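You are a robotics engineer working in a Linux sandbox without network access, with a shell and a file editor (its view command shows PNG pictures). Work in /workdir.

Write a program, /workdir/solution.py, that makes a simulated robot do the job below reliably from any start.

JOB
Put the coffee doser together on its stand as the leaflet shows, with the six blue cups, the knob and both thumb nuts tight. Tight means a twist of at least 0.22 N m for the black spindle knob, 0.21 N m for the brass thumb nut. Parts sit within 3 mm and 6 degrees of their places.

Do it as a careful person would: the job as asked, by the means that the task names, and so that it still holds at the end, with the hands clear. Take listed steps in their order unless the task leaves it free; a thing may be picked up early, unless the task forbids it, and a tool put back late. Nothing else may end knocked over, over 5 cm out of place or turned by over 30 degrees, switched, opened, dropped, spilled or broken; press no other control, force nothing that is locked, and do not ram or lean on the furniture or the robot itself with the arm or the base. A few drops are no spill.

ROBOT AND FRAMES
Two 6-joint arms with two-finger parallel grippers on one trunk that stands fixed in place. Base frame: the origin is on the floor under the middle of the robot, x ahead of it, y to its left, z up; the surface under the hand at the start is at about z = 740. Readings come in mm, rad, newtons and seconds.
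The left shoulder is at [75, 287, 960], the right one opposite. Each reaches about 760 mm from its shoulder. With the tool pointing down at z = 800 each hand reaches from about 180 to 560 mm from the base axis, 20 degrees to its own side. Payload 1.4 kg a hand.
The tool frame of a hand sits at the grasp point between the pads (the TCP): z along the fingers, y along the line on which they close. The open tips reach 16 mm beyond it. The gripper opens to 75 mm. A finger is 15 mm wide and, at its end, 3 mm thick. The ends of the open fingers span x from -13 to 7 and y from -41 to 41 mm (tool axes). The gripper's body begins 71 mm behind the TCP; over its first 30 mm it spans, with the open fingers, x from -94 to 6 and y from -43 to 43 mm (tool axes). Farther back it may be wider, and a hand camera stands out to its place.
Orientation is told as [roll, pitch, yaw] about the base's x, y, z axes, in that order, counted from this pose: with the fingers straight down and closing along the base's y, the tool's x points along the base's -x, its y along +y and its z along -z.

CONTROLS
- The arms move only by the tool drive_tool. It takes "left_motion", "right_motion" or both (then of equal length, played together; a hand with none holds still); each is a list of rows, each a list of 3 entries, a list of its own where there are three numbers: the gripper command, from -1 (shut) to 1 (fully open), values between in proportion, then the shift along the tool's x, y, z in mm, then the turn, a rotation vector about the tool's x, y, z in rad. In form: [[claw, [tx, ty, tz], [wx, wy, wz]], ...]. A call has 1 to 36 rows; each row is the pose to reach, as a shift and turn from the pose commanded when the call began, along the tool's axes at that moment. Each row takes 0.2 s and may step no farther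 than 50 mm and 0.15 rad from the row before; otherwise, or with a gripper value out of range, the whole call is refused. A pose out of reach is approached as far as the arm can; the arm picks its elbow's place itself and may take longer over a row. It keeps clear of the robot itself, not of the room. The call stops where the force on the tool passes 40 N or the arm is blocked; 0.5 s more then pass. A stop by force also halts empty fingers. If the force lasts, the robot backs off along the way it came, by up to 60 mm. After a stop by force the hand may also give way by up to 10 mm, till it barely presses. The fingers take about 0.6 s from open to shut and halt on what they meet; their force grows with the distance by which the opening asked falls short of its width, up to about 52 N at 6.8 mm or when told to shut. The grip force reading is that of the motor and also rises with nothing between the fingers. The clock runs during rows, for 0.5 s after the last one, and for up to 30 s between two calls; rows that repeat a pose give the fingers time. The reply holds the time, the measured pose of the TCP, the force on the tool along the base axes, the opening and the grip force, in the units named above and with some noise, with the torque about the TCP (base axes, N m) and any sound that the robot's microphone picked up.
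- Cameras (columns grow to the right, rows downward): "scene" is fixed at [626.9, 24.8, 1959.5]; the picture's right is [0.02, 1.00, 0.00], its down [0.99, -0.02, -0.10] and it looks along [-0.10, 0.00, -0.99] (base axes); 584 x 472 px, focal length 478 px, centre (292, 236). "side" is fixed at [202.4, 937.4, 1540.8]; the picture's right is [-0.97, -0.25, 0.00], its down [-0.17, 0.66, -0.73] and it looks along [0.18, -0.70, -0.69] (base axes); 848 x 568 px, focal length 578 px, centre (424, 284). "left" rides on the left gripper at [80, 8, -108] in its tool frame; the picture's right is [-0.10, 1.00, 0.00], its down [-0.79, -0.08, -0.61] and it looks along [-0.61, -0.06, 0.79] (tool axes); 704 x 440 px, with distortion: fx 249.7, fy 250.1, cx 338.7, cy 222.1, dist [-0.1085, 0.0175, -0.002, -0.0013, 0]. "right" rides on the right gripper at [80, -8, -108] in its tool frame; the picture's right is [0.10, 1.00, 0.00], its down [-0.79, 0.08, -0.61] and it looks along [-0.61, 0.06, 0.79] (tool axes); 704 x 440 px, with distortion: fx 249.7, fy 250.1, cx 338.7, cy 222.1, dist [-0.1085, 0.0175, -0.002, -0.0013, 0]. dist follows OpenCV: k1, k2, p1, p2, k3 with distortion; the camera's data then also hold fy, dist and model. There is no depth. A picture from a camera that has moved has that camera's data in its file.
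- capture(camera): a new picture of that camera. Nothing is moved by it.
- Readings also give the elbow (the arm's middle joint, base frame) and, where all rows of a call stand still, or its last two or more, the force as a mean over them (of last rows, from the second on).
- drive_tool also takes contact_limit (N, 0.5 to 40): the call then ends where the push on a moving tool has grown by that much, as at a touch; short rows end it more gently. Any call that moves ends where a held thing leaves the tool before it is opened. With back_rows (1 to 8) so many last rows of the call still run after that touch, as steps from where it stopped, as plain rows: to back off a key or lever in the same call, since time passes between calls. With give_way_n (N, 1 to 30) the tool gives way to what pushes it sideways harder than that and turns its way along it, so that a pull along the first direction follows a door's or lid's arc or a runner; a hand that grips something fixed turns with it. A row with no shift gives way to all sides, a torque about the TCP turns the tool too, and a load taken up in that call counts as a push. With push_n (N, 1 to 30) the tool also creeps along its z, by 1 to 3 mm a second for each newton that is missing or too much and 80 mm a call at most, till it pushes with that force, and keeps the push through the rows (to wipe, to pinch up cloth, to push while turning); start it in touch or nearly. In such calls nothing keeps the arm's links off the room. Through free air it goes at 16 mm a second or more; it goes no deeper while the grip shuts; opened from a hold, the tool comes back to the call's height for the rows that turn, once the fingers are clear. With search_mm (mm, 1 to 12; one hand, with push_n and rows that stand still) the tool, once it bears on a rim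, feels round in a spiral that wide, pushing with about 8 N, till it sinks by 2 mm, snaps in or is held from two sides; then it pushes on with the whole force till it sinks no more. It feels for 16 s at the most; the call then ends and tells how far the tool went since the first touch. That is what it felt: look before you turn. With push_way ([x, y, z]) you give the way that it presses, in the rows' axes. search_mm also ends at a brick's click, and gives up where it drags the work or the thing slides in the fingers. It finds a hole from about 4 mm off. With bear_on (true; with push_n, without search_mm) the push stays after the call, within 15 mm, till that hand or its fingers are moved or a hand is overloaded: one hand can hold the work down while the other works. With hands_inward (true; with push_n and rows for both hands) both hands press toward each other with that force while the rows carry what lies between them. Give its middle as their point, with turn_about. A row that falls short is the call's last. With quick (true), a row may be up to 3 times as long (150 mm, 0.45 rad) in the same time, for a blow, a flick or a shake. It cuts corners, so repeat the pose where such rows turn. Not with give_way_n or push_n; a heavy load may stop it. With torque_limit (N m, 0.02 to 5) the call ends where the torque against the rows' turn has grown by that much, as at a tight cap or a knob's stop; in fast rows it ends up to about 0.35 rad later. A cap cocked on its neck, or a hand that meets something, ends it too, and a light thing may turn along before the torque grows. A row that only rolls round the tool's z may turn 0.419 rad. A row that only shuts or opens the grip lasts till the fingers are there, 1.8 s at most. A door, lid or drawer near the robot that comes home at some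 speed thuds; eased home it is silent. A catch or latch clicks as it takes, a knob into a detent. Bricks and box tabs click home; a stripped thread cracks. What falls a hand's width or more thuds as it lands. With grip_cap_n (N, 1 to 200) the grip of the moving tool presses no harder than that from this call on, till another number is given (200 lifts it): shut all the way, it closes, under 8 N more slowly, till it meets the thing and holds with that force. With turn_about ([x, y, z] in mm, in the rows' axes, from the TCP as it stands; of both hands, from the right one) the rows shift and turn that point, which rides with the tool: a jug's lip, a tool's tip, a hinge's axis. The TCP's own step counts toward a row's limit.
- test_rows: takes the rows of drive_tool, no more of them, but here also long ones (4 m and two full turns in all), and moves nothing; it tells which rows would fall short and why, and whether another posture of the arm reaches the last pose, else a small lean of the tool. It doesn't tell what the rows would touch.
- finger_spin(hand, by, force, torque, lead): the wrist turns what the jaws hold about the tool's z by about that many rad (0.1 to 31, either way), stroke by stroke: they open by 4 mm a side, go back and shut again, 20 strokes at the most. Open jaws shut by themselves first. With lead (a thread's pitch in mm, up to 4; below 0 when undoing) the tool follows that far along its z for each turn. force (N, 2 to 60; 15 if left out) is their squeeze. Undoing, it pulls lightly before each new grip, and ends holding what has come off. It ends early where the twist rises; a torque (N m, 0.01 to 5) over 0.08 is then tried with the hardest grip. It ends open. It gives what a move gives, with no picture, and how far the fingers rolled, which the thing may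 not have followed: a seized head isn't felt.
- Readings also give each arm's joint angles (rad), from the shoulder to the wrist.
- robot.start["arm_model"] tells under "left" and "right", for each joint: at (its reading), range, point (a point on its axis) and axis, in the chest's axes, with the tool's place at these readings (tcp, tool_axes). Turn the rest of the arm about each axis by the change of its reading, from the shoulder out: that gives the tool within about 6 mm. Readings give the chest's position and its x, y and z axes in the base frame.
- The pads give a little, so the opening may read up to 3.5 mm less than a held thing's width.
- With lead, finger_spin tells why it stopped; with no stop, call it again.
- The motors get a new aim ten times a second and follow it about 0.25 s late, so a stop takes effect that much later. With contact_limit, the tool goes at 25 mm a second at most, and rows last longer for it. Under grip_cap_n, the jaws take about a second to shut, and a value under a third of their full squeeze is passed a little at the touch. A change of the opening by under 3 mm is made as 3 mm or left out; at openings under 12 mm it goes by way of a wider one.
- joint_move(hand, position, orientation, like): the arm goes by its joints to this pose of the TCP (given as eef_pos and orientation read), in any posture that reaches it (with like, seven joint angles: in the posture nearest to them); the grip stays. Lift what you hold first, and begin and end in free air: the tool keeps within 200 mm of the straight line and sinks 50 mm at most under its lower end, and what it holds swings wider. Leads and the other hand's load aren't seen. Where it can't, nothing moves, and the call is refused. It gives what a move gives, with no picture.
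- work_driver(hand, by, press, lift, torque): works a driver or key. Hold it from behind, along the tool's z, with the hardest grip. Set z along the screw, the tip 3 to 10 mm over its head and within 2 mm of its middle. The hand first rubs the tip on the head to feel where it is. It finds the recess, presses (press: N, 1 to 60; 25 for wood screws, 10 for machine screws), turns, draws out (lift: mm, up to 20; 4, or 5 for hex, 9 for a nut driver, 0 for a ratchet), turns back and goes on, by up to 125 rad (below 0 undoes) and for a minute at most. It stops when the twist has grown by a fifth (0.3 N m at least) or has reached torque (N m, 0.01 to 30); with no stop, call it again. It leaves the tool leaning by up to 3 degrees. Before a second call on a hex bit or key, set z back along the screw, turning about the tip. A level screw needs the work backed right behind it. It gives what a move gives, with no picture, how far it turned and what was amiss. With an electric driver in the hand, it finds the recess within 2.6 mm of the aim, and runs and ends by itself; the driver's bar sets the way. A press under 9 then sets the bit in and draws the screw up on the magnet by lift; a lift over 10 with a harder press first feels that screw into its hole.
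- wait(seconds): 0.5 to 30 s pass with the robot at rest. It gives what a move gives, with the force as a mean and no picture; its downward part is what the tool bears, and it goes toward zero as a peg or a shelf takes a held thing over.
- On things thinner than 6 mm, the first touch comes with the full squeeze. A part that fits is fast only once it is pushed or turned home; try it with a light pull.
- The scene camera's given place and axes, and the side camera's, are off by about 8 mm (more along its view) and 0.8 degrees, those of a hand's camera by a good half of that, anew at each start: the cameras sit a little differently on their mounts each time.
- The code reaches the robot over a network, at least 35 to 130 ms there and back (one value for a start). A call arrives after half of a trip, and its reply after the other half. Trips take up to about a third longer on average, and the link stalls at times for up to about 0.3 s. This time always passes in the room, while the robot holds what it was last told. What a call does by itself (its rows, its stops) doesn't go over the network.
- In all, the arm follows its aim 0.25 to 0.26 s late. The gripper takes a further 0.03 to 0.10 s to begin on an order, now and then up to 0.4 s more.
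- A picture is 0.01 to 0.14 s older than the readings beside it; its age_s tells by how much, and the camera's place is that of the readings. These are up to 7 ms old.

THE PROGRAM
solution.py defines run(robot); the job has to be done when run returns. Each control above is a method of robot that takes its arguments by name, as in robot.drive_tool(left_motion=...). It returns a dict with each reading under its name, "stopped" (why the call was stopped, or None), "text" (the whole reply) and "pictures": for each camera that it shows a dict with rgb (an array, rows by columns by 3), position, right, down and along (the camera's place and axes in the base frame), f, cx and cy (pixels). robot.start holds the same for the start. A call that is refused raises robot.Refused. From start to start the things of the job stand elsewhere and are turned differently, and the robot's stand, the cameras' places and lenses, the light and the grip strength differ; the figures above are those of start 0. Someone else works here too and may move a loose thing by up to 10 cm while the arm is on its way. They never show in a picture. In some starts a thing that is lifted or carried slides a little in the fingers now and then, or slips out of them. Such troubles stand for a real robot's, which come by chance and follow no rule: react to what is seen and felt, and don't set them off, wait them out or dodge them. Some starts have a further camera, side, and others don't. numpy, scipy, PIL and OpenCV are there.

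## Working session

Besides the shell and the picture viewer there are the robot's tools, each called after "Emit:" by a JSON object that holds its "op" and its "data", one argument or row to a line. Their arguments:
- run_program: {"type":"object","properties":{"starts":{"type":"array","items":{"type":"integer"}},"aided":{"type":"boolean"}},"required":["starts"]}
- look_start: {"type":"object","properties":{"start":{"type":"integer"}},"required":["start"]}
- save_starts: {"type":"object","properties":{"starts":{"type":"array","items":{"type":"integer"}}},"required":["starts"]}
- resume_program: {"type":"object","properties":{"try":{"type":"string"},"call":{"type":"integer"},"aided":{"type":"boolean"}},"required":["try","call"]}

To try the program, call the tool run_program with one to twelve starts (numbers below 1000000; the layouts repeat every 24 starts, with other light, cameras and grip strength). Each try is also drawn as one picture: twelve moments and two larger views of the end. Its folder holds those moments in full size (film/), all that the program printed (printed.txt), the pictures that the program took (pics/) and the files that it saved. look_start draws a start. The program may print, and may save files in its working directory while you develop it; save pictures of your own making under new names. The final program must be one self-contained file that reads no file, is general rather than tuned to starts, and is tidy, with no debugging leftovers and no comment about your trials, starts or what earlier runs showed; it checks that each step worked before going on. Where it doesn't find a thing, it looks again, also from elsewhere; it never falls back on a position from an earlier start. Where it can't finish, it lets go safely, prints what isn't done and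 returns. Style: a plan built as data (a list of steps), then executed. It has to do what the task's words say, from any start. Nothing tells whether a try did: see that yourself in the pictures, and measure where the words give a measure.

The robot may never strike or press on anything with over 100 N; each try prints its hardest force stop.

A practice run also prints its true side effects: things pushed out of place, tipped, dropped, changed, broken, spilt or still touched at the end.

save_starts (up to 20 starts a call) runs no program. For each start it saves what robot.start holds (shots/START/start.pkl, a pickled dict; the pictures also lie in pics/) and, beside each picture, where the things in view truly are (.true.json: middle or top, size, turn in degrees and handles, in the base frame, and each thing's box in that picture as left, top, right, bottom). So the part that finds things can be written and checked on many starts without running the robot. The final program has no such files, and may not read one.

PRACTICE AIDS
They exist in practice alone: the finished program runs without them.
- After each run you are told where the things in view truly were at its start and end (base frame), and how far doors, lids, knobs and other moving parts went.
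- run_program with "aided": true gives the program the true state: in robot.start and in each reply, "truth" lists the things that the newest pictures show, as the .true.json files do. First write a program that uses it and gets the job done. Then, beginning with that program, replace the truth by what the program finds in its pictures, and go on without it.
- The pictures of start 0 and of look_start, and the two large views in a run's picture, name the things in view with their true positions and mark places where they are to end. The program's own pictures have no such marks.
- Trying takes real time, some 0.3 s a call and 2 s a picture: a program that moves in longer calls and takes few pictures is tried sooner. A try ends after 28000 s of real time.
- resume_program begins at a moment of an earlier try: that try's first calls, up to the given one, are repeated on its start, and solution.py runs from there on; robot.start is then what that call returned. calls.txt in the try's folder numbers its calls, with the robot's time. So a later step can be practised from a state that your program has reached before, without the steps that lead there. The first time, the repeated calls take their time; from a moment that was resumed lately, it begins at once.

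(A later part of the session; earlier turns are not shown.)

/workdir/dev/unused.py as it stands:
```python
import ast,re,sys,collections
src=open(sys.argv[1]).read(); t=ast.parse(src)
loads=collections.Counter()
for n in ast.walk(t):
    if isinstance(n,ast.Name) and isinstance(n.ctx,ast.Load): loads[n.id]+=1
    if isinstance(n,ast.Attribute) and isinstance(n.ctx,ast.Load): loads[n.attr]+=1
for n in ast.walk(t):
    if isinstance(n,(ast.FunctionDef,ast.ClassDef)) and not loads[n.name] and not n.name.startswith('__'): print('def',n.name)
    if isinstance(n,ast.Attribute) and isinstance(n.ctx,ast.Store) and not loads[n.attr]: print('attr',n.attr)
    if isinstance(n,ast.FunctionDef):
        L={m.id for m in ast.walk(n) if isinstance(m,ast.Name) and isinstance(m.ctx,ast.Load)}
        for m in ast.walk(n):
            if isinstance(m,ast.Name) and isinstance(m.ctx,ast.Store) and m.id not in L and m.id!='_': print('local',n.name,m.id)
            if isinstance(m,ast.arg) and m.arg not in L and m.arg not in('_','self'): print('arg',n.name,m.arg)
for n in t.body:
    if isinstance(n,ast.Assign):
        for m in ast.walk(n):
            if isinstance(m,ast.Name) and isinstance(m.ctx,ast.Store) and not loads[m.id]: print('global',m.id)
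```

```bash
cd /workdir && cmp solution.py tmp/final_v4.py && echo same && wc -l solution.py && python3 dev/unused.py solution.py; ls; ls src; wc -l src/*; grep -n -i -E "start ?[0-9]|trial|earlier run|truth|debug|open\(|pickle|np\.save|imwrite" solution.py | head
```

```text
same
2149 solution.py
dev
pics
runs
shots
solution.py
src
start0
tmp
a_geometry.py
b_solids.py
c_parts.py
d_vision.py
e_arm.py
f_bench.py
g_planner.py
h_skills.py
i_handling.py
i_raking.py
j_screwing.py
k_plan.py
   167 src/a_geometry.py
   144 src/b_solids.py
   150 src/c_parts.py
   355 src/d_vision.py
   234 src/e_arm.py
   248 src/f_bench.py
   261 src/g_planner.py
    80 src/h_skills.py
   264 src/i_handling.py
    81 src/i_raking.py
   113 src/j_screwing.py
    90 src/k_plan.py
  2187 total
```

Emit:
{"op": "run_program", "data": {
  "starts": [636,637,638,639,640,641,642,643,644,645,646,647]
}}

```text
start 636: the program ran to its end; ended at 2105 s after 766 calls; force stops 0; side effects: none; picture: runs/051_start636/film.png
truly, at the start (base frame, mm): white wear plate middle [608.0, 250.0, 751.0], turned -70.0 degrees; cup rotor middle [396.0, 248.0, 758.0], turned -96.0 degrees; blue dosing cup middle [342.0, -43.0, 762.0], turned -15.0 degrees; blue dosing cup middle [353.0, -281.0, 762.0], turned -28.0 degrees; blue dosing cup middle [442.0, -410.0, 762.0], turned 9.0 degrees; blue dosing cup middle [520.0, -458.0, 762.0], turned -6.0 degrees; blue dosing cup middle [491.0, -329.0, 762.0], turned 13.0 degrees; blue dosing cup middle [705.0, -189.0, 762.0], turned -64.0 degrees; gold top disc middle [473.0, 447.0, 752.0], turned 86.0 degrees; black spacer middle [338.0, 133.0, 762.0], turned 66.0 degrees; black spacer middle [339.0, 32.0, 762.0], turned -147.0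 degrees; hopper bridge middle [543.0, -167.0, 746.0], turned -2.0 degrees; clear hopper middle [628.0, -285.0, 788.0], turned -90.0 degrees; hopper lid middle [678.0, -437.0, 755.0], turned 135.0 degrees; black spindle knob middle [418.0, -77.0, 751.0], turned 59.0 degrees; brass thumb nut middle [419.0, 0.0, 747.0], turned -115.0 degrees
truly, at the end (base frame, mm): white wear plate middle [568.0, 5.0, 796.0], turned -89.0 degrees; cup rotor middle [568.0, 5.0, 813.0], turned -90.0 degrees; blue dosing cup middle [620.0, 5.0, 817.0], turned 25.0 degrees; blue dosing cup middle [594.0, 50.0, 817.0], turned 2.0 degrees; blue dosing cup middle [542.0, 50.0, 817.0], turned 58.0 degrees; blue dosing cup middle [594.0, -40.0, 817.0], turned 44.0 degrees; blue dosing cup middle [542.0, -40.0, 817.0], turned 43.0 degrees; blue dosing cup middle [516.0, 5.0, 817.0], turned -23.0 degrees; gold top disc middle [568.0, 5.0, 843.0], turned 29.0 degrees; black spacer middle [620.0, -91.0, 821.0], turned 37.0 degrees; black spacer middle [620.0, 102.0, 821.0], turned -136.0 degrees; hopper bridge middle [620.0, 5.0, 849.0], turned 90.0 degrees; clear hopper middle [620.0, 5.0, 883.0], turned -59.0 degrees; hopper lid middle [620.0, 6.0, 934.0], turned 175.0 degrees; black spindle knob middle [568.0, 5.0, 866.0], turned 46.0 degrees; brass thumb nut middle [620.0, 102.0, 862.0], turned -129.0 degrees

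start 637: the program ran to its end; ended at 2232 s after 815 calls; force stops 0; side effects: none; picture: runs/051_start637/film.png
truly, at the start (base frame, mm): white wear plate middle [669.0, 275.0, 751.0], turned -86.0 degrees; cup rotor middle [399.0, 181.0, 758.0], turned 180.0 degrees; blue dosing cup middle [398.0, -244.0, 762.0], turned 123.0 degrees; blue dosing cup middle [477.0, -350.0, 762.0], turned 141.0 degrees; blue dosing cup middle [611.0, -463.0, 762.0], turned -18.0 degrees; blue dosing cup middle [447.0, -30.0, 762.0], turned 87.0 degrees; blue dosing cup middle [465.0, -286.0, 762.0], turned 123.0 degrees; blue dosing cup middle [362.0, -384.0, 762.0], turned -59.0 degrees; gold top disc middle [423.0, 388.0, 752.0], turned -105.0 degrees; black spacer middle [420.0, 74.0, 762.0], turned -73.0 degrees; black spacer middle [370.0, -23.0, 762.0], turned 13.0 degrees; hopper bridge middle [537.0, -172.0, 746.0], turned -3.0 degrees; clear hopper middle [628.0, -285.0, 788.0], turned -90.0 degrees; hopper lid middle [745.0, -430.0, 755.0], turned 32.0 degrees; black spindle knob middle [393.0, -102.0, 751.0], turned -180.0 degrees; brass thumb nut middle [363.0, 24.0, 747.0], turned 80.0 degrees
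truly, at the end (base frame, mm): white wear plate middle [568.0, 5.0, 796.0], turned -91.0 degrees; cup rotor middle [568.0, 5.0, 813.0], turned 150.0 degrees; blue dosing cup middle [594.0, 50.0, 817.0], turned 153.0 degrees; blue dosing cup middle [542.0, 50.0, 817.0], turned -179.0 degrees; blue dosing cup middle [516.0, 5.0, 817.0], turned 32.0 degrees; blue dosing cup middle [620.0, 5.0, 817.0], turned 117.0 degrees; blue dosing cup middle [594.0, -40.0, 817.0], turned 154.0 degrees; blue dosing cup middle [542.0, -40.0, 817.0], turned -11.0 degrees; gold top disc middle [568.0, 5.0, 843.0], turned -150.0 degrees; black spacer middle [620.0, 102.0, 821.0], turned -64.0 degrees; black spacer middle [620.0, -91.0, 821.0], turned 5.0 degrees; hopper bridge middle [620.0, 5.0, 849.0], turned 90.0 degrees; clear hopper middle [620.0, 5.0, 883.0], turned -78.0 degrees; hopper lid middle [620.0, 6.0, 934.0], turned 72.0 degrees; black spindle knob middle [568.0, 5.0, 866.0], turned 169.0 degrees; brass thumb nut middle [620.0, 102.0, 862.0], turned 62.0 degrees
Trouble: the disc is not where it was

start 638: the program ran to its end; ended at 2220 s after 780 calls; force stops 0; side effects: none; picture: runs/051_start638/film.png
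truly, at the start (base frame, mm): white wear plate middle [573.0, 405.0, 751.0], turned 164.0 degrees; cup rotor middle [358.0, 402.0, 758.0], turned -82.0 degrees; blue dosing cup middle [659.0, -61.0, 762.0], turned 45.0 degrees; blue dosing cup middle [379.0, 36.0, 762.0], turned 107.0 degrees; blue dosing cup middle [276.0, -248.0, 762.0], turned -19.0 degrees; blue dosing cup middle [302.0, -28.0, 762.0], turned -1.0 degrees; blue dosing cup middle [418.0, -186.0, 762.0], turned 137.0 degrees; blue dosing cup middle [762.0, -161.0, 762.0], turned -145.0 degrees; gold top disc middle [479.0, 596.0, 752.0], turned 2.0 degrees; black spacer middle [346.0, -222.0, 762.0], turned -143.0 degrees; black spacer middle [645.0, 142.0, 762.0], turned -91.0 degrees; hopper bridge middle [483.0, -38.0, 746.0], turned 1.0 degrees; clear hopper middle [425.0, -283.0, 782.0], turned -102.0 degrees; hopper lid middle [640.0, -304.0, 755.0], turned 26.0 degrees; black spindle knob middle [330.0, 237.0, 751.0], turned 89.0 degrees; brass thumb nut middle [374.0, 152.0, 747.0], turned -95.0 degrees
truly, at the end (base frame, mm): white wear plate middle [518.0, 155.0, 796.0], turned -91.0 degrees; cup rotor middle [518.0, 155.0, 813.0], turned -150.0 degrees; blue dosing cup middle [492.0, 110.0, 817.0], turned 64.0 degrees; blue dosing cup middle [544.0, 200.0, 817.0], turned 117.0 degrees; blue dosing cup middle [544.0, 110.0, 817.0], turned 80.0 degrees; blue dosing cup middle [570.0, 155.0, 817.0], turned 49.0 degrees; blue dosing cup middle [492.0, 200.0, 817.0], turned 177.0 degrees; blue dosing cup middle [466.0, 155.0, 817.0], turned -115.0 degrees; gold top disc middle [518.0, 155.0, 843.0], turned -30.0 degrees; black spacer middle [570.0, 58.0, 821.0], turned -122.0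 degrees; black spacer middle [570.0, 252.0, 821.0], turned -81.0 degrees; hopper bridge middle [571.0, 155.0, 849.0], turned -90.0 degrees; clear hopper middle [570.0, 155.0, 883.0], turned -42.0 degrees; hopper lid middle [571.0, 155.0, 934.0], turned 66.0 degrees; black spindle knob middle [518.0, 155.0, 866.0], turned 100.0 degrees; brass thumb nut middle [570.0, 252.0, 862.0], turned -103.0 degrees
Trouble: the plate is not where it was

start 639: the program ran to its end; ended at 2139 s after 723 calls; force stops 0; side effects: none; picture: runs/051_start639/film.png
truly, at the start (base frame, mm): white wear plate middle [521.0, 285.0, 751.0], turned -54.0 degrees; cup rotor middle [317.0, 213.0, 758.0], turned -80.0 degrees; blue dosing cup middle [433.0, -374.0, 762.0], turned -175.0 degrees; blue dosing cup middle [314.0, -358.0, 762.0], turned -1.0 degrees; blue dosing cup middle [346.0, 44.0, 762.0], turned -110.0 degrees; blue dosing cup middle [463.0, -504.0, 762.0], turned 81.0 degrees; blue dosing cup middle [395.0, -303.0, 762.0], turned 117.0 degrees; blue dosing cup middle [272.0, -467.0, 762.0], turned 99.0 degrees; gold top disc middle [401.0, 401.0, 752.0], turned -93.0 degrees; black spacer middle [272.0, -411.0, 762.0], turned 17.0 degrees; black spacer middle [259.0, -155.0, 762.0], turned -13.0 degrees; hopper bridge middle [459.0, -185.0, 746.0], turned 0.0 degrees; clear hopper middle [583.0, -282.0, 782.0], turned -144.0 degrees; hopper lid middle [606.0, -417.0, 755.0], turned -4.0 degrees; black spindle knob middle [621.0, 51.0, 751.0], turned 134.0 degrees; brass thumb nut middle [258.0, -68.0, 747.0], turned -67.0 degrees
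truly, at the end (base frame, mm): white wear plate middle [468.0, 5.0, 796.0], turned -89.0 degrees; cup rotor middle [468.0, 5.0, 813.0], turned -90.0 degrees; blue dosing cup middle [494.0, -40.0, 817.0], turned -125.0 degrees; blue dosing cup middle [416.0, 5.0, 817.0], turned 77.0 degrees; blue dosing cup middle [520.0, 5.0, 817.0], turned -90.0 degrees; blue dosing cup middle [494.0, 50.0, 817.0], turned 150.0 degrees; blue dosing cup middle [441.0, 50.0, 817.0], turned 147.0 degrees; blue dosing cup middle [442.0, -40.0, 817.0], turned -162.0 degrees; gold top disc middle [468.0, 5.0, 843.0], turned -150.0 degrees; black spacer middle [520.0, -91.0, 821.0], turned 117.0 degrees; black spacer middle [520.0, 102.0, 821.0], turned 27.0 degrees; hopper bridge middle [520.0, 5.0, 849.0], turned 90.0 degrees; clear hopper middle [521.0, 5.0, 883.0], turned -123.0 degrees; hopper lid middle [521.0, 6.0, 934.0], turned 36.0 degrees; black spindle knob middle [468.0, 5.0, 866.0], turned 121.0 degrees; brass thumb nut middle [520.0, -92.0, 862.0], turned -54.0 degrees
Trouble: the right arm was stopped: stopped in row 4 (right hand): the held thing left the tool; the commanded pose is now the measured one
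Trouble: the nut does not lie as it seemed to

start 640: the program ran to its end; ended at 2026 s after 687 calls; force stops 0; side effects: none; picture: runs/051_start640/film.png
truly, at the start (base frame, mm): white wear plate middle [508.0, 250.0, 751.0], turned -70.0 degrees; cup rotor middle [312.0, 224.0, 758.0], turned -83.0 degrees; blue dosing cup middle [314.0, 61.0, 762.0], turned 78.0 degrees; blue dosing cup middle [292.0, -372.0, 762.0], turned -173.0 degrees; blue dosing cup middle [683.0, -265.0, 762.0], turned 29.0 degrees; blue dosing cup middle [382.0, -474.0, 762.0], turned 72.0 degrees; blue dosing cup middle [488.0, -526.0, 762.0], turned -165.0 degrees; blue dosing cup middle [219.0, -431.0, 762.0], turned 86.0 degrees; gold top disc middle [415.0, 411.0, 752.0], turned -93.0 degrees; black spacer middle [259.0, -285.0, 762.0], turned 70.0 degrees; black spacer middle [390.0, -309.0, 762.0], turned 161.0 degrees; hopper bridge middle [409.0, -185.0, 746.0], turned -1.0 degrees; clear hopper middle [466.0, -372.0, 782.0], turned -7.0 degrees; hopper lid middle [621.0, -437.0, 755.0], turned 137.0 degrees; black spindle knob middle [230.0, -55.0, 751.0], turned -101.0 degrees; brass thumb nut middle [250.0, 88.0, 747.0], turned -53.0 degrees
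truly, at the end (base frame, mm): white wear plate middle [468.0, 5.0, 796.0], turned -89.0 degrees; cup rotor middle [468.0, 5.0, 813.0], turned -90.0 degrees; blue dosing cup middle [520.0, 5.0, 817.0], turned 108.0 degrees; blue dosing cup middle [442.0, 50.0, 817.0], turned -94.0 degrees; blue dosing cup middle [442.0, -40.0, 817.0], turned 59.0 degrees; blue dosing cup middle [494.0, 50.0, 817.0], turned 152.0 degrees; blue dosing cup middle [494.0, -40.0, 817.0], turned -95.0 degrees; blue dosing cup middle [416.0, 5.0, 817.0], turned -64.0 degrees; gold top disc middle [468.0, 5.0, 843.0], turned -151.0 degrees; black spacer middle [520.0, 102.0, 821.0], turned 109.0 degrees; black spacer middle [520.0, -92.0, 821.0], turned -169.0 degrees; hopper bridge middle [521.0, 5.0, 849.0], turned 90.0 degrees; clear hopper middle [521.0, 6.0, 883.0], turned 41.0 degrees; hopper lid middle [521.0, 6.0, 934.0], turned 177.0 degrees; black spindle knob middle [468.0, 5.0, 866.0], turned -79.0 degrees; brass thumb nut middle [520.0, -92.0, 862.0], turned -133.0 degrees

start 641: the program ran to its end; ended at 1895 s after 648 calls; force stops 0; side effects: none; picture: runs/051_start641/film.png
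truly, at the start (base frame, mm): white wear plate middle [508.0, 300.0, 751.0], turned -70.0 degrees; cup rotor middle [301.0, 238.0, 758.0], turned -167.0 degrees; blue dosing cup middle [279.0, 33.0, 762.0], turned -32.0 degrees; blue dosing cup middle [426.0, -360.0, 762.0], turned 133.0 degrees; blue dosing cup middle [644.0, -128.0, 762.0], turned 16.0 degrees; blue dosing cup middle [385.0, -279.0, 762.0], turned -50.0 degrees; blue dosing cup middle [318.0, -422.0, 762.0], turned 176.0 degrees; blue dosing cup middle [578.0, -431.0, 762.0], turned -50.0 degrees; gold top disc middle [404.0, 463.0, 752.0], turned -92.0 degrees; black spacer middle [354.0, -212.0, 762.0], turned 150.0 degrees; black spacer middle [306.0, -110.0, 762.0], turned 9.0 degrees; hopper bridge middle [453.0, -128.0, 746.0], turned 0.0 degrees; clear hopper middle [629.0, -327.0, 782.0], turned -66.0 degrees; hopper lid middle [426.0, -450.0, 755.0], turned -93.0 degrees; black spindle knob middle [297.0, -42.0, 751.0], turned 169.0 degrees; brass thumb nut middle [243.0, 111.0, 747.0], turned -33.0 degrees
truly, at the end (base frame, mm): white wear plate middle [468.0, 55.0, 796.0], turned -90.0 degrees; cup rotor middle [468.0, 55.0, 813.0], turned -150.0 degrees; blue dosing cup middle [520.0, 55.0, 817.0], turned 8.0 degrees; blue dosing cup middle [494.0, 10.0, 817.0], turned -177.0 degrees; blue dosing cup middle [416.0, 55.0, 817.0], turned 26.0 degrees; blue dosing cup middle [442.0, 100.0, 817.0], turned -20.0 degrees; blue dosing cup middle [442.0, 10.0, 817.0], turned -114.0 degrees; blue dosing cup middle [494.0, 100.0, 817.0], turned 10.0 degrees; gold top disc middle [468.0, 55.0, 843.0], turned -150.0 degrees; black spacer middle [520.0, -42.0, 821.0], turned 161.0 degrees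; black spacer middle [520.0, 152.0, 821.0], turned 50.0 degrees; hopper bridge middle [520.0, 55.0, 849.0], turned 90.0 degrees; clear hopper middle [520.0, 55.0, 883.0], turned -16.0 degrees; hopper lid middle [520.0, 54.0, 934.0], turned -33.0 degrees; black spindle knob middle [468.0, 55.0, 866.0], turned 160.0 degrees; brass thumb nut middle [520.0, 152.0, 862.0], turned -4.0 degrees

start 642: the program ran to its end; ended at 2777 s after 976 calls; force stops 0; side effects: none; picture: runs/051_start642/film.png
truly, at the start (base frame, mm): white wear plate middle [631.0, 321.0, 751.0], turned -72.0 degrees; cup rotor middle [427.0, 256.0, 758.0], turned -83.0 degrees; blue dosing cup middle [420.0, -406.0, 762.0], turned 170.0 degrees; blue dosing cup middle [487.0, -319.0, 762.0], turned -3.0 degrees; blue dosing cup middle [372.0, -21.0, 762.0], turned -111.0 degrees; blue dosing cup middle [570.0, -407.0, 762.0], turned -73.0 degrees; blue dosing cup middle [349.0, -286.0, 762.0], turned -142.0 degrees; blue dosing cup middle [412.0, -118.0, 762.0], turned 15.0 degrees; gold top disc middle [529.0, 462.0, 752.0], turned -99.0 degrees; black spacer middle [403.0, 128.0, 762.0], turned -152.0 degrees; black spacer middle [441.0, 74.0, 762.0], turned -117.0 degrees; hopper bridge middle [588.0, -125.0, 746.0], turned 1.0 degrees; clear hopper middle [628.0, -235.0, 788.0], turned -90.0 degrees; hopper lid middle [784.0, -313.0, 755.0], turned -62.0 degrees; black spindle knob middle [702.0, 78.0, 751.0], turned 84.0 degrees; brass thumb nut middle [310.0, -21.0, 747.0], turned 166.0 degrees
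truly, at the end (base frame, mm): white wear plate middle [568.0, 55.0, 796.0], turned -90.0 degrees; cup rotor middle [568.0, 55.0, 813.0], turned -90.0 degrees; blue dosing cup middle [542.0, 10.0, 817.0], turned -139.0 degrees; blue dosing cup middle [594.0, 10.0, 817.0], turned 38.0 degrees; blue dosing cup middle [620.0, 55.0, 817.0], turned -81.0 degrees; blue dosing cup middle [542.0, 100.0, 817.0], turned -23.0 degrees; blue dosing cup middle [516.0, 55.0, 817.0], turned -111.0 degrees; blue dosing cup middle [594.0, 100.0, 817.0], turned 37.0 degrees; gold top disc middle [568.0, 55.0, 843.0], turned -91.0 degrees; black spacer middle [620.0, -41.0, 821.0], turned -171.0 degrees; black spacer middle [620.0, 152.0, 821.0], turned -107.0 degrees; hopper bridge middle [621.0, 55.0, 849.0], turned 90.0 degrees; clear hopper middle [621.0, 55.0, 883.0], turned -46.0 degrees; hopper lid middle [621.0, 55.0, 934.0], turned -31.0 degrees; black spindle knob middle [568.0, 55.0, 866.0], turned 30.0 degrees; brass thumb nut middle [620.0, 152.0, 862.0], turned 171.0 degrees
Trouble: the cup is not where it was

start 643: the program ran to its end; ended at 1914 s after 648 calls; force stops 0; side effects: none; picture: runs/051_start643/film.png
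truly, at the start (base frame, mm): white wear plate middle [463.0, 387.0, 751.0], turned -75.0 degrees; cup rotor middle [281.0, 308.0, 758.0], turned -89.0 degrees; blue dosing cup middle [387.0, -208.0, 762.0], turned 8.0 degrees; blue dosing cup middle [249.0, -127.0, 762.0], turned -100.0 degrees; blue dosing cup middle [225.0, 71.0, 762.0], turned -163.0 degrees; blue dosing cup middle [226.0, -283.0, 762.0], turned 1.0 degrees; blue dosing cup middle [559.0, -100.0, 762.0], turned 179.0 degrees; blue dosing cup middle [496.0, -298.0, 762.0], turned 171.0 degrees; gold top disc middle [346.0, 494.0, 752.0], turned -85.0 degrees; black spacer middle [277.0, 57.0, 762.0], turned -70.0 degrees; black spacer middle [334.0, -219.0, 762.0], turned -2.0 degrees; hopper bridge middle [402.0, -72.0, 746.0], turned 0.0 degrees; clear hopper middle [528.0, 18.0, 782.0], turned -2.0 degrees; hopper lid middle [318.0, -404.0, 755.0], turned 47.0 degrees; black spindle knob middle [220.0, 155.0, 751.0], turned -122.0 degrees; brass thumb nut middle [200.0, -96.0, 747.0], turned 91.0 degrees
truly, at the end (base frame, mm): white wear plate middle [418.0, 105.0, 796.0], turned -90.0 degrees; cup rotor middle [418.0, 105.0, 813.0], turned 150.0 degrees; blue dosing cup middle [444.0, 150.0, 817.0], turned 48.0 degrees; blue dosing cup middle [470.0, 105.0, 817.0], turned -41.0 degrees; blue dosing cup middle [366.0, 105.0, 817.0], turned 177.0 degrees; blue dosing cup middle [392.0, 60.0, 817.0], turned 71.0 degrees; blue dosing cup middle [392.0, 150.0, 817.0], turned -171.0 degrees; blue dosing cup middle [444.0, 60.0, 817.0], turned -149.0 degrees; gold top disc middle [418.0, 105.0, 843.0], turned -150.0 degrees; black spacer middle [470.0, 202.0, 821.0], turned -31.0 degrees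; black spacer middle [470.0, 8.0, 821.0], turned -11.0 degrees; hopper bridge middle [470.0, 105.0, 849.0], turned 90.0 degrees; clear hopper middle [470.0, 105.0, 883.0], turned 19.0 degrees; hopper lid middle [469.0, 105.0, 934.0], turned 137.0 degrees; black spindle knob middle [418.0, 105.0, 866.0], turned 145.0 degrees; brass thumb nut middle [470.0, 8.0, 862.0], turned -50.0 degrees
Trouble: the rotor is not where it was

start 644: the program ran to its end; ended at 2061 s after 725 calls; force stops 0; side effects: none; picture: runs/051_start644/film.png
truly, at the start (base frame, mm): white wear plate middle [558.0, 350.0, 751.0], turned -70.0 degrees; cup rotor middle [366.0, 313.0, 758.0], turned -76.0 degrees; blue dosing cup middle [297.0, -219.0, 762.0], turned 19.0 degrees; blue dosing cup middle [480.0, -272.0, 762.0], turned 74.0 degrees; blue dosing cup middle [697.0, -69.0, 762.0], turned 169.0 degrees; blue dosing cup middle [304.0, -15.0, 762.0], turned -170.0 degrees; blue dosing cup middle [644.0, -181.0, 762.0], turned 64.0 degrees; blue dosing cup middle [624.0, -343.0, 762.0], turned 14.0 degrees; gold top disc middle [480.0, 517.0, 752.0], turned -95.0 degrees; black spacer middle [358.0, 41.0, 762.0], turned 163.0 degrees; black spacer middle [369.0, 147.0, 762.0], turned 37.0 degrees; hopper bridge middle [502.0, -74.0, 746.0], turned 0.0 degrees; clear hopper middle [664.0, 73.0, 782.0], turned -79.0 degrees; hopper lid middle [453.0, -353.0, 755.0], turned -178.0 degrees; black spindle knob middle [331.0, -127.0, 751.0], turned 28.0 degrees; brass thumb nut middle [305.0, 57.0, 747.0], turned -86.0 degrees
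truly, at the end (base frame, mm): white wear plate middle [518.0, 105.0, 796.0], turned -91.0 degrees; cup rotor middle [518.0, 105.0, 813.0], turned -90.0 degrees; blue dosing cup middle [544.0, 150.0, 817.0], turned 49.0 degrees; blue dosing cup middle [544.0, 60.0, 817.0], turned 104.0 degrees; blue dosing cup middle [466.0, 105.0, 817.0], turned 180.0 degrees; blue dosing cup middle [570.0, 105.0, 817.0], turned -130.0 degrees; blue dosing cup middle [492.0, 60.0, 817.0], turned 94.0 degrees; blue dosing cup middle [492.0, 150.0, 817.0], turned 47.0 degrees; gold top disc middle [518.0, 105.0, 843.0], turned -150.0 degrees; black spacer middle [570.0, 202.0, 821.0], turned -176.0 degrees; black spacer middle [570.0, 8.0, 821.0], turned 13.0 degrees; hopper bridge middle [571.0, 105.0, 849.0], turned -90.0 degrees; clear hopper middle [571.0, 105.0, 883.0], turned -75.0 degrees; hopper lid middle [571.0, 106.0, 934.0], turned -137.0 degrees; black spindle knob middle [518.0, 105.0, 866.0], turned 31.0 degrees; brass thumb nut middle [570.0, 202.0, 862.0], turned -77.0 degrees
Trouble: the left arm was stopped: stopped in row 7 (left hand): the held thing left the tool; the commanded pose is now the measured one

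start 645: the program ran to its end; ended at 2013 s after 665 calls; force stops 0; side effects: none; picture: runs/051_start645/film.png
truly, at the start (base frame, mm): white wear plate middle [508.0, 400.0, 751.0], turned -70.0 degrees; cup rotor middle [299.0, 416.0, 758.0], turned -85.0 degrees; blue dosing cup middle [529.0, -352.0, 762.0], turned 77.0 degrees; blue dosing cup middle [373.0, -351.0, 762.0], turned -31.0 degrees; blue dosing cup middle [320.0, -244.0, 762.0], turned -22.0 degrees; blue dosing cup middle [243.0, -81.0, 762.0], turned 65.0 degrees; blue dosing cup middle [253.0, -310.0, 762.0], turned -118.0 degrees; blue dosing cup middle [243.0, -223.0, 762.0], turned 11.0 degrees; gold top disc middle [405.0, 592.0, 752.0], turned 88.0 degrees; black spacer middle [243.0, -26.0, 762.0], turned -13.0 degrees; black spacer middle [340.0, 142.0, 762.0], turned -2.0 degrees; hopper bridge middle [443.0, -33.0, 746.0], turned -2.0 degrees; clear hopper middle [620.0, -209.0, 782.0], turned -74.0 degrees; hopper lid middle [412.0, -204.0, 755.0], turned -79.0 degrees; black spindle knob middle [289.0, 91.0, 751.0], turned -80.0 degrees; brass thumb nut middle [323.0, 230.0, 747.0], turned -135.0 degrees
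truly, at the end (base frame, mm): white wear plate middle [468.0, 155.0, 796.0], turned -90.0 degrees; cup rotor middle [468.0, 155.0, 813.0], turned -150.0 degrees; blue dosing cup middle [494.0, 110.0, 817.0], turned 128.0 degrees; blue dosing cup middle [442.0, 110.0, 817.0], turned 20.0 degrees; blue dosing cup middle [442.0, 200.0, 817.0], turned 18.0 degrees; blue dosing cup middle [520.0, 155.0, 817.0], turned 145.0 degrees; blue dosing cup middle [416.0, 155.0, 817.0], turned -57.0 degrees; blue dosing cup middle [494.0, 200.0, 817.0], turned 71.0 degrees; gold top disc middle [468.0, 155.0, 843.0], turned 30.0 degrees; black spacer middle [520.0, 58.0, 821.0], turned 36.0 degrees; black spacer middle [520.0, 253.0, 821.0], turned 19.0 degrees; hopper bridge middle [520.0, 155.0, 849.0], turned -90.0 degrees; clear hopper middle [520.0, 155.0, 883.0], turned -45.0 degrees; hopper lid middle [520.0, 155.0, 934.0], turned -49.0 degrees; black spindle knob middle [468.0, 155.0, 866.0], turned -74.0 degrees; brass thumb nut middle [520.0, 252.0, 862.0], turned -134.0 degrees

start 646: the program ran to its end; ended at 2211 s after 789 calls; force stops 0; side effects: none; picture: runs/051_start646/film.png
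truly, at the start (base frame, mm): white wear plate middle [608.0, 400.0, 751.0], turned -70.0 degrees; cup rotor middle [423.0, 370.0, 758.0], turned -78.0 degrees; blue dosing cup middle [440.0, 62.0, 762.0], turned -179.0 degrees; blue dosing cup middle [503.0, -289.0, 762.0], turned -2.0 degrees; blue dosing cup middle [427.0, -274.0, 762.0], turned -41.0 degrees; blue dosing cup middle [765.0, -141.0, 762.0], turned -141.0 degrees; blue dosing cup middle [500.0, -203.0, 762.0], turned -49.0 degrees; blue dosing cup middle [342.0, -46.0, 762.0], turned -156.0 degrees; gold top disc middle [503.0, 562.0, 752.0], turned -92.0 degrees; black spacer middle [408.0, -104.0, 762.0], turned -123.0 degrees; black spacer middle [325.0, -130.0, 762.0], turned -145.0 degrees; hopper bridge middle [562.0, -24.0, 746.0], turned -1.0 degrees; clear hopper middle [628.0, -135.0, 788.0], turned -90.0 degrees; hopper lid middle [672.0, -257.0, 755.0], turned 104.0 degrees; black spindle knob middle [380.0, 86.0, 751.0], turned -150.0 degrees; brass thumb nut middle [367.0, 167.0, 747.0], turned -176.0 degrees
truly, at the end (base frame, mm): white wear plate middle [568.0, 155.0, 796.0], turned -91.0 degrees; cup rotor middle [568.0, 155.0, 813.0], turned -89.0 degrees; blue dosing cup middle [619.0, 156.0, 817.0], turned -160.0 degrees; blue dosing cup middle [542.0, 110.0, 817.0], turned 38.0 degrees; blue dosing cup middle [541.0, 200.0, 817.0], turned 8.0 degrees; blue dosing cup middle [516.0, 154.0, 817.0], turned -121.0 degrees; blue dosing cup middle [594.0, 111.0, 817.0], turned -19.0 degrees; blue dosing cup middle [593.0, 200.0, 817.0], turned -135.0 degrees; gold top disc middle [568.0, 155.0, 843.0], turned -149.0 degrees; black spacer middle [620.0, 58.0, 821.0], turned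 -94.0 degrees; black spacer middle [620.0, 252.0, 821.0], turned -104.0 degrees; hopper bridge middle [620.0, 155.0, 849.0], turned -90.0 degrees; clear hopper middle [621.0, 155.0, 883.0], turned -58.0 degrees; hopper lid middle [621.0, 155.0, 934.0], turned 163.0 degrees; black spindle knob middle [568.0, 155.0, 866.0], turned -141.0 degrees; brass thumb nut middle [620.0, 58.0, 862.0], turned 155.0 degrees

start 647: the program ran to its end; ended at 2017 s after 711 calls; force stops 0; side effects: none; picture: runs/051_start647/film.png
truly, at the start (base frame, mm): white wear plate middle [558.0, 350.0, 751.0], turned -70.0 degrees; cup rotor middle [346.0, 298.0, 758.0], turned -153.0 degrees; blue dosing cup middle [386.0, 7.0, 762.0], turned 90.0 degrees; blue dosing cup middle [294.0, -309.0, 762.0], turned 91.0 degrees; blue dosing cup middle [537.0, -147.0, 762.0], turned 100.0 degrees; blue dosing cup middle [552.0, -271.0, 762.0], turned -142.0 degrees; blue dosing cup middle [318.0, 1.0, 762.0], turned -16.0 degrees; blue dosing cup middle [473.0, -218.0, 762.0], turned 50.0 degrees; gold top disc middle [527.0, 508.0, 752.0], turned -94.0 degrees; black spacer middle [303.0, -169.0, 762.0], turned -66.0 degrees; black spacer middle [388.0, -257.0, 762.0], turned 69.0 degrees; hopper bridge middle [480.0, -73.0, 746.0], turned -2.0 degrees; clear hopper middle [673.0, -32.0, 782.0], turned 1.0 degrees; hopper lid middle [695.0, -220.0, 755.0], turned 137.0 degrees; black spindle knob middle [318.0, 113.0, 751.0], turned 21.0 degrees; brass thumb nut middle [292.0, 492.0, 747.0], turned 70.0 degrees
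truly, at the end (base frame, mm): white wear plate middle [518.0, 105.0, 796.0], turned -90.0 degrees; cup rotor middle [518.0, 105.0, 813.0], turned -150.0 degrees; blue dosing cup middle [544.0, 150.0, 817.0], turned 99.0 degrees; blue dosing cup middle [466.0, 105.0, 817.0], turned 128.0 degrees; blue dosing cup middle [492.0, 60.0, 817.0], turned 148.0 degrees; blue dosing cup middle [544.0, 60.0, 817.0], turned -113.0 degrees; blue dosing cup middle [570.0, 105.0, 817.0], turned 35.0 degrees; blue dosing cup middle [492.0, 150.0, 817.0], turned 71.0 degrees; gold top disc middle [518.0, 105.0, 843.0], turned -150.0 degrees; black spacer middle [570.0, 202.0, 821.0], turned -28.0 degrees; black spacer middle [570.0, 8.0, 821.0], turned 88.0 degrees; hopper bridge middle [571.0, 105.0, 849.0], turned -90.0 degrees; clear hopper middle [571.0, 105.0, 883.0], turned 21.0 degrees; hopper lid middle [572.0, 105.0, 934.0], turned 166.0 degrees; black spindle knob middle [518.0, 105.0, 866.0], turned 14.0 degrees; brass thumb nut middle [570.0, 202.0, 862.0], turned -32.0 degrees
Trouble: the cup is not where it was
Trouble: the left arm was stopped: stopped in row 5 (left hand): the held thing left the tool; the commanded pose is now the measured one
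```

```bash
cd /workdir && for s in 636 637 638 639 640 641 642 643 644 645 646 647; do echo "== $s"; cat runs/051_start$s/printed.txt | cut -c1-220 | head -20; done; ls runs/051_start639 runs/051_start639/film
```

```text
== 636
== 637
Trouble: the disc is not where it was
== 638
Trouble: the plate is not where it was
== 639
Trouble: the right arm was stopped: stopped in row 4 (right hand): the held thing left the tool; the commanded pose is now the measured one
Trouble: the nut does not lie as it seemed to
== 640
== 641
== 642
Trouble: the cup is not where it was
== 643
Trouble: the rotor is not where it was
== 644
Trouble: the left arm was stopped: stopped in row 7 (left hand): the held thing left the tool; the commanded pose is now the measured one
== 645
== 646
== 647
Trouble: the cup is not where it was
Trouble: the left arm was stopped: stopped in row 5 (left hand): the held thing left the tool; the commanded pose is now the measured one
runs/051_start639:
calls.txt
film
film.png
pics
printed.txt
solution.py

runs/051_start639/film:
00_0s.png
01_108s.png
02_183s.png
03_322s.png
04_552s.png
05_697s.png
06_984s.png
07_1205s.png
08_1566s.png
09_1757s.png
10_1963s.png
11_2139s.png
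```

```bash
cd /workdir && cat src/j_screwing.py src/k_plan.py
```

```text
# ---------------------------------------------------------------- screwing

PITCH = {'knob': 1.5, 'nut': 1.25}
TWIST = 0.40        # N m as read: what is aimed at, since the joints' friction shows in the readings
TIGHT = 0.30        # N m as read: what has to be reached at least


def best_stroke(bench, thing, seat):
    """The arm, the hold and the first and last yaw for long and easy strokes."""
    strokes = []
    for arm in bench.arms:
        costs = (hold_costs(arm, thing.name) + place_costs(arm, thing.name, seat, bench.others(thing), 15))[:, 0]
        for steps in range(2, 14):
            runs = np.array([np.roll(costs, k, -1) for k in range(steps + 1)])
            total = (runs.max(0) + runs.mean(0)) / 2 + 60 / steps
            lean, first = np.unravel_index(total.argmin(), total.shape)
            hold = holds_of(thing.name)[lean, 0, 0]
            strokes.append((total.min(), arm, hold, YAWS[first], YAWS[first] - steps * YAWS[1]))
    cost, *stroke = min(strokes, key=lambda stroke: stroke[0])
    print('** stroke', stroke[0].hand, 'cost %.1f lean %.0f' % (cost, np.degrees(np.arccos(-stroke[1][2, 2]))), np.array(stroke[2:]) / DEG, 't', bench.robot.t)  #dbg
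    if cost == np.inf:
        raise Trouble(f'no hand can turn the {thing.name}')
    return stroke


class Screwing:
    """Turns a knob or nut down stroke by stroke, about its own axis, with the hand leaning as its reach needs."""

    def __init__(self, bench, thing, seat):
        self.bench, self.thing, self.seat, self.grip = bench, thing, seat, GRIPS[thing.name]
        self.arm, self.hold, self.first, self.last = best_stroke(bench, thing, seat)
        self.height = max(between(seat, thing.pose)[2], 0)

    def tool(self, yaw, height):
        return self.seat @ upright(0, 0, height, yaw) @ self.hold

    def yaw(self):
        middle = (self.first + self.last) / 2
        return middle + wrap(yaw_of(inv(self.seat) @ self.arm.pose() @ inv(self.hold)) - middle)

    def swing(self, start, end, step, drop=0.0):
        """The path of readings from one yaw to another, at about `step` rad a row."""
        u = eased(int(abs(end - start) / step) + 2)
        return self.arm.joints_for(self.tool(start + (end - start) * u, self.height - drop * u))

    def measure(self):
        self.thing.pose = raised(self.seat, self.height)
        self.bench.look(self.arm, {self.thing: spread(0.3, 0.3, 1.0, 0.005, 0.005, 0)})
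        print('   height %.1f seen' % self.height, between(self.seat, self.thing.pose)[:3], misfit_tool(self))  #dbg
        self.height = max(between(self.seat, self.thing.pose)[2], 0)

    def turn_down(self):
        """One stroke.  Tells whether it met resistance."""
        lead = PITCH[self.thing.name] / (2 * np.pi)
        path = self.swing(self.first, self.last, 0.06 if self.height < 1.3 else 0.1, lead * (self.first - self.last))
        try:
            self.arm.drive(path, 0.0, [0, 0, -1, 0, 0, 0], rest=0, torque_limit=0.2)
            met = False
        except Trouble:
            met = True
        print('   stroke yaw %.0f gap %.1f' % (self.yaw() / DEG, self.arm.gap), self.arm.reply[self.arm.hand + '_ft_force'], self.arm.reply[self.arm.hand + '_moment'], misfit_tool(self))  #dbg
        if self.arm.gap < self.grip.width - 7:
            raise Trouble(f'the fingers have missed the {self.thing.name}')
        self.height = max(self.height - lead * (self.first - self.yaw()), 0)
        return met

    def go_back(self):
        self.arm.drive(self.swing(self.yaw(), self.first, 0.1), self.grip.width + self.grip.room + 2, rest=1)

    def tighten(self):
        """Turns on in small steps.  Gives the twist that both the reading and the wrist's give have shown twice."""
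        arm, twists = self.arm, [0.0]
        arm.set_fingers(0.0)
        for yaw in np.arange(self.first, self.last, -2.5 * DEG)[1:25]:
            arm.drive(arm.joints_for(self.tool(yaw, self.height)[None]), wrench=NO_PUSH, rest=3)
            wound = STIFFNESS[5] * (abs(arm.aim - arm.q - arm.bias)[5] - 2 * FRICTION[5])
            twists = sorted(twists + [min(arm.reply[arm.hand + '_moment'][2], wound)])
            print('   twist', arm.reply[arm.hand + '_moment'][2], '%.2f yaw %.1f' % (wound, (self.yaw() - self.first) / DEG), (arm.aim - arm.q) * 1e3, arm.bias * 1e3, arm.gap)  #dbg
            if twists[-2] > TWIST or (len(twists) > 9 and twists[-1] < 0.15):
                break
        arm.drive([arm.q], wrench=NO_PUSH, rest=0)
        return twists[-2]

    def run(self):
        self.thing.pose = raised(self.seat, self.height)
        reach_for(self.bench, self.thing, self.arm, turn(2, self.first) @ self.hold)
        for count in range(1, int(12 * 2 * np.pi / (self.first - self.last))):
            met = self.turn_down()
            self.go_back()
            if met or count % 4 == 0:
                self.measure()
            if met and self.tighten() > TIGHT:
                break
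            if met:
                self.go_back()
        else:
            raise Trouble(f'the {self.thing.name} does not get tight')
        self.arm.set_fingers(self.grip.width + self.grip.room + 2)
        self.measure()
        self.arm.drive(way_up(self.arm, 45, self.bench.things))
        self.arm.anchor()
        if self.height > 2.5:
            raise Trouble(f'the {self.thing.name} is stuck above its seat')


def misfit_tool(s): return between(s.tool(s.yaw(), s.height), s.arm.pose()) * [1, 1, 1, 1e3, 1e3, 1e3]  #dbg
def screw_down(bench, step):
    seat = bench.one('stand').pose @ step.place
    thing = min(bench.all(step.part, 'placed'), key=lambda thing: norm(thing.middle() - origin(seat)))
    Screwing(bench, thing, seat).run()
    print('   tight', DEBUG.truth(bench, thing.name))  #dbg


# ---------------------------------------------------------------- the plan

def make_room(bench, _):
    """Moves those parts aside that would be hard to get at once the doser has grown."""
    ghosts = [Thing(step.part, bench.one('stand').pose @ step.place) for step in PLAN if step.action is put_on]
    order = [ghost.name for ghost in ghosts]

    def cost_in_turn(part):
        before = ghosts[:order.index(part.name) + order.count(part.name) - 1]
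        left = [thing for thing in bench.things if thing.name not in order[:len(before) + 1]]
        return least(pick_costs(bench, part, before + left))

    for part in [thing for thing in bench.things if thing.name in order]:
        if cost_in_turn(part) > STOP_COST + 2:
            free_up(bench, part, ghosts)
            if cost_in_turn(part) > least(pick_costs(bench, part, bench.things)) + STOP_COST:
                move_aside(bench, part, ghosts)


# place: where the part is to end, in the stand's frame.  mouth: how far over that it first meets something.
# twist: by how many degrees it is turned to and fro where it hangs.  within: how near its place it has to get.
Step = namedtuple('Step', 'action part place mouth twist within', defaults=(0, 0, 1.2))
PLAN = [
    Step(make_room, 'parts', None),
    Step(put_on, 'plate', upright(0, 0, 45), 84, 2),
    Step(put_on, 'rotor', upright(0, 0, 55), 74, 4),
    *[Step(put_on, 'cup', upright(*pocket, 55), 8) for pocket in POCKETS[[0, 1, 5, 2, 4, 3]]],
    Step(put_on, 'disc', upright(0, 0, 91), 38, 4),
    *[Step(put_on, 'spacer', upright(*post, 58), 70) for post in POSTS],
    Step(put_on, 'knob', upright(0, 0, 121), 8, 0, 4),
    Step(screw_down, 'knob', upright(0, 0, 115)),
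    Step(put_on, 'bridge', upright(52, 0, 103, 90 * DEG), 25, 0.5),
    *[step for post in POSTS for step in (Step(put_on, 'nut', upright(*post, 121), 7, 0, 3.5),
                                          Step(screw_down, 'nut', upright(*post, 115)))],
    Step(put_on, 'hopper', upright(52, 0, 102), 13, 0, 2),
    Step(put_on, 'lid', upright(52, 0, 179), 7, 0, 2),
]


def recover(bench):
    """Gets both hands empty and out of the way."""
    for arm in bench.arms:
        if arm.held and not arm.grips():
            bench.things.remove(arm.held)
            arm.held, arm.load = None, 0.0
        if arm.opening == 0 and not arm.held:
            arm.set_fingers(min(arm.gap + 12, OPEN))
        if arm.pose()[2, 3] < TABLE + 230:
            arm.drive(way_up(arm, 90 if arm.held else 45, bench.things))
        arm.anchor()
        if arm.held:
            put_aside(bench, arm)
    stand_back(bench)


def put_aside(bench, arm):
    """Sets the held part down on a free spot, or else where it came from."""
    thing = arm.held
    thing.pose = part_pose(arm)
    hold = between(holds_of(thing.name), arm.hold)
    distance = norm(hold[..., :3]) + 100 * norm(hold[..., 3:])
    stop = best_stopover(bench, thing, {arm: np.where(distance == distance.min(), 0, np.inf)})
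    set_down(bench, arm, stop.goal if stop.cost < np.inf else thing.source)


def attempt(bench, action, *arguments):
    """Tries an action a few times and tells whether it has worked."""
    for count in range(8):
        try:
            if count:
                recover(bench)
                hunt(bench)
            action(bench, *arguments)
            return True
        except (Trouble, ValueError) as trouble:
            print('Trouble:', trouble)
    return False


def run(robot):
    bench, steps = Bench(robot), list(PLAN)
    if attempt(bench, prepare):
        while steps and attempt(bench, steps[0].action, steps[0]):
            steps.pop(0)
            DEBUG.save(bench, 's%02d' % (len(PLAN) - len(steps)))  #dbg
    attempt(bench, recover)
    for step in steps:
        print('Not done:', step.action.__name__.replace('_', ' '), 'the', step.part)
```

```bash
cd /workdir && python3 - <<'E'
from PIL import Image
import glob
ims=[]
for s in range(636,648):
    im=Image.open(f'runs/051_start{s}/film.png'); print(s, im.size)
E
for s in 636 637 638 639 640 641 642 643 644 645 646 647; do ls runs/051_start$s/pics | tail -3 | tr '\n' ' '; echo; done; tail -5 runs/051_start639/calls.txt | cut -c1-200
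```

```text
636 (1280, 1000)
637 (1280, 1000)
638 (1280, 1000)
639 (1280, 1000)
640 (1280, 1000)
641 (1280, 1000)
642 (1280, 1000)
643 (1280, 1000)
644 (1280, 1000)
645 (1280, 1000)
646 (1280, 1000)
647 (1280, 1000)
807_right.png 813_right.json 813_right.png 
861_right.png 866_right.json 866_right.png 
818_right.png 823_right.json 823_right.png 
763_right.png 770_right.json 770_right.png 
725_right.png 731_right.json 731_right.png 
687_right.png 692_right.json 692_right.png 
990_left.png 992_left.json 992_left.png 
687_right.png 694_right.json 694_right.png 
769_right.png 774_right.json 774_right.png 
709_left.png 715_left.json 715_left.png 
832_left.png 838_left.json 838_left.png 
753_right.png 759_right.json 759_right.png 
719 2127.3 s capture
720 2128.9 s joint_move
721 2129.8 s joint_move
722 2137.7 s drive_tool
723 2138.9 s drive_tool
```

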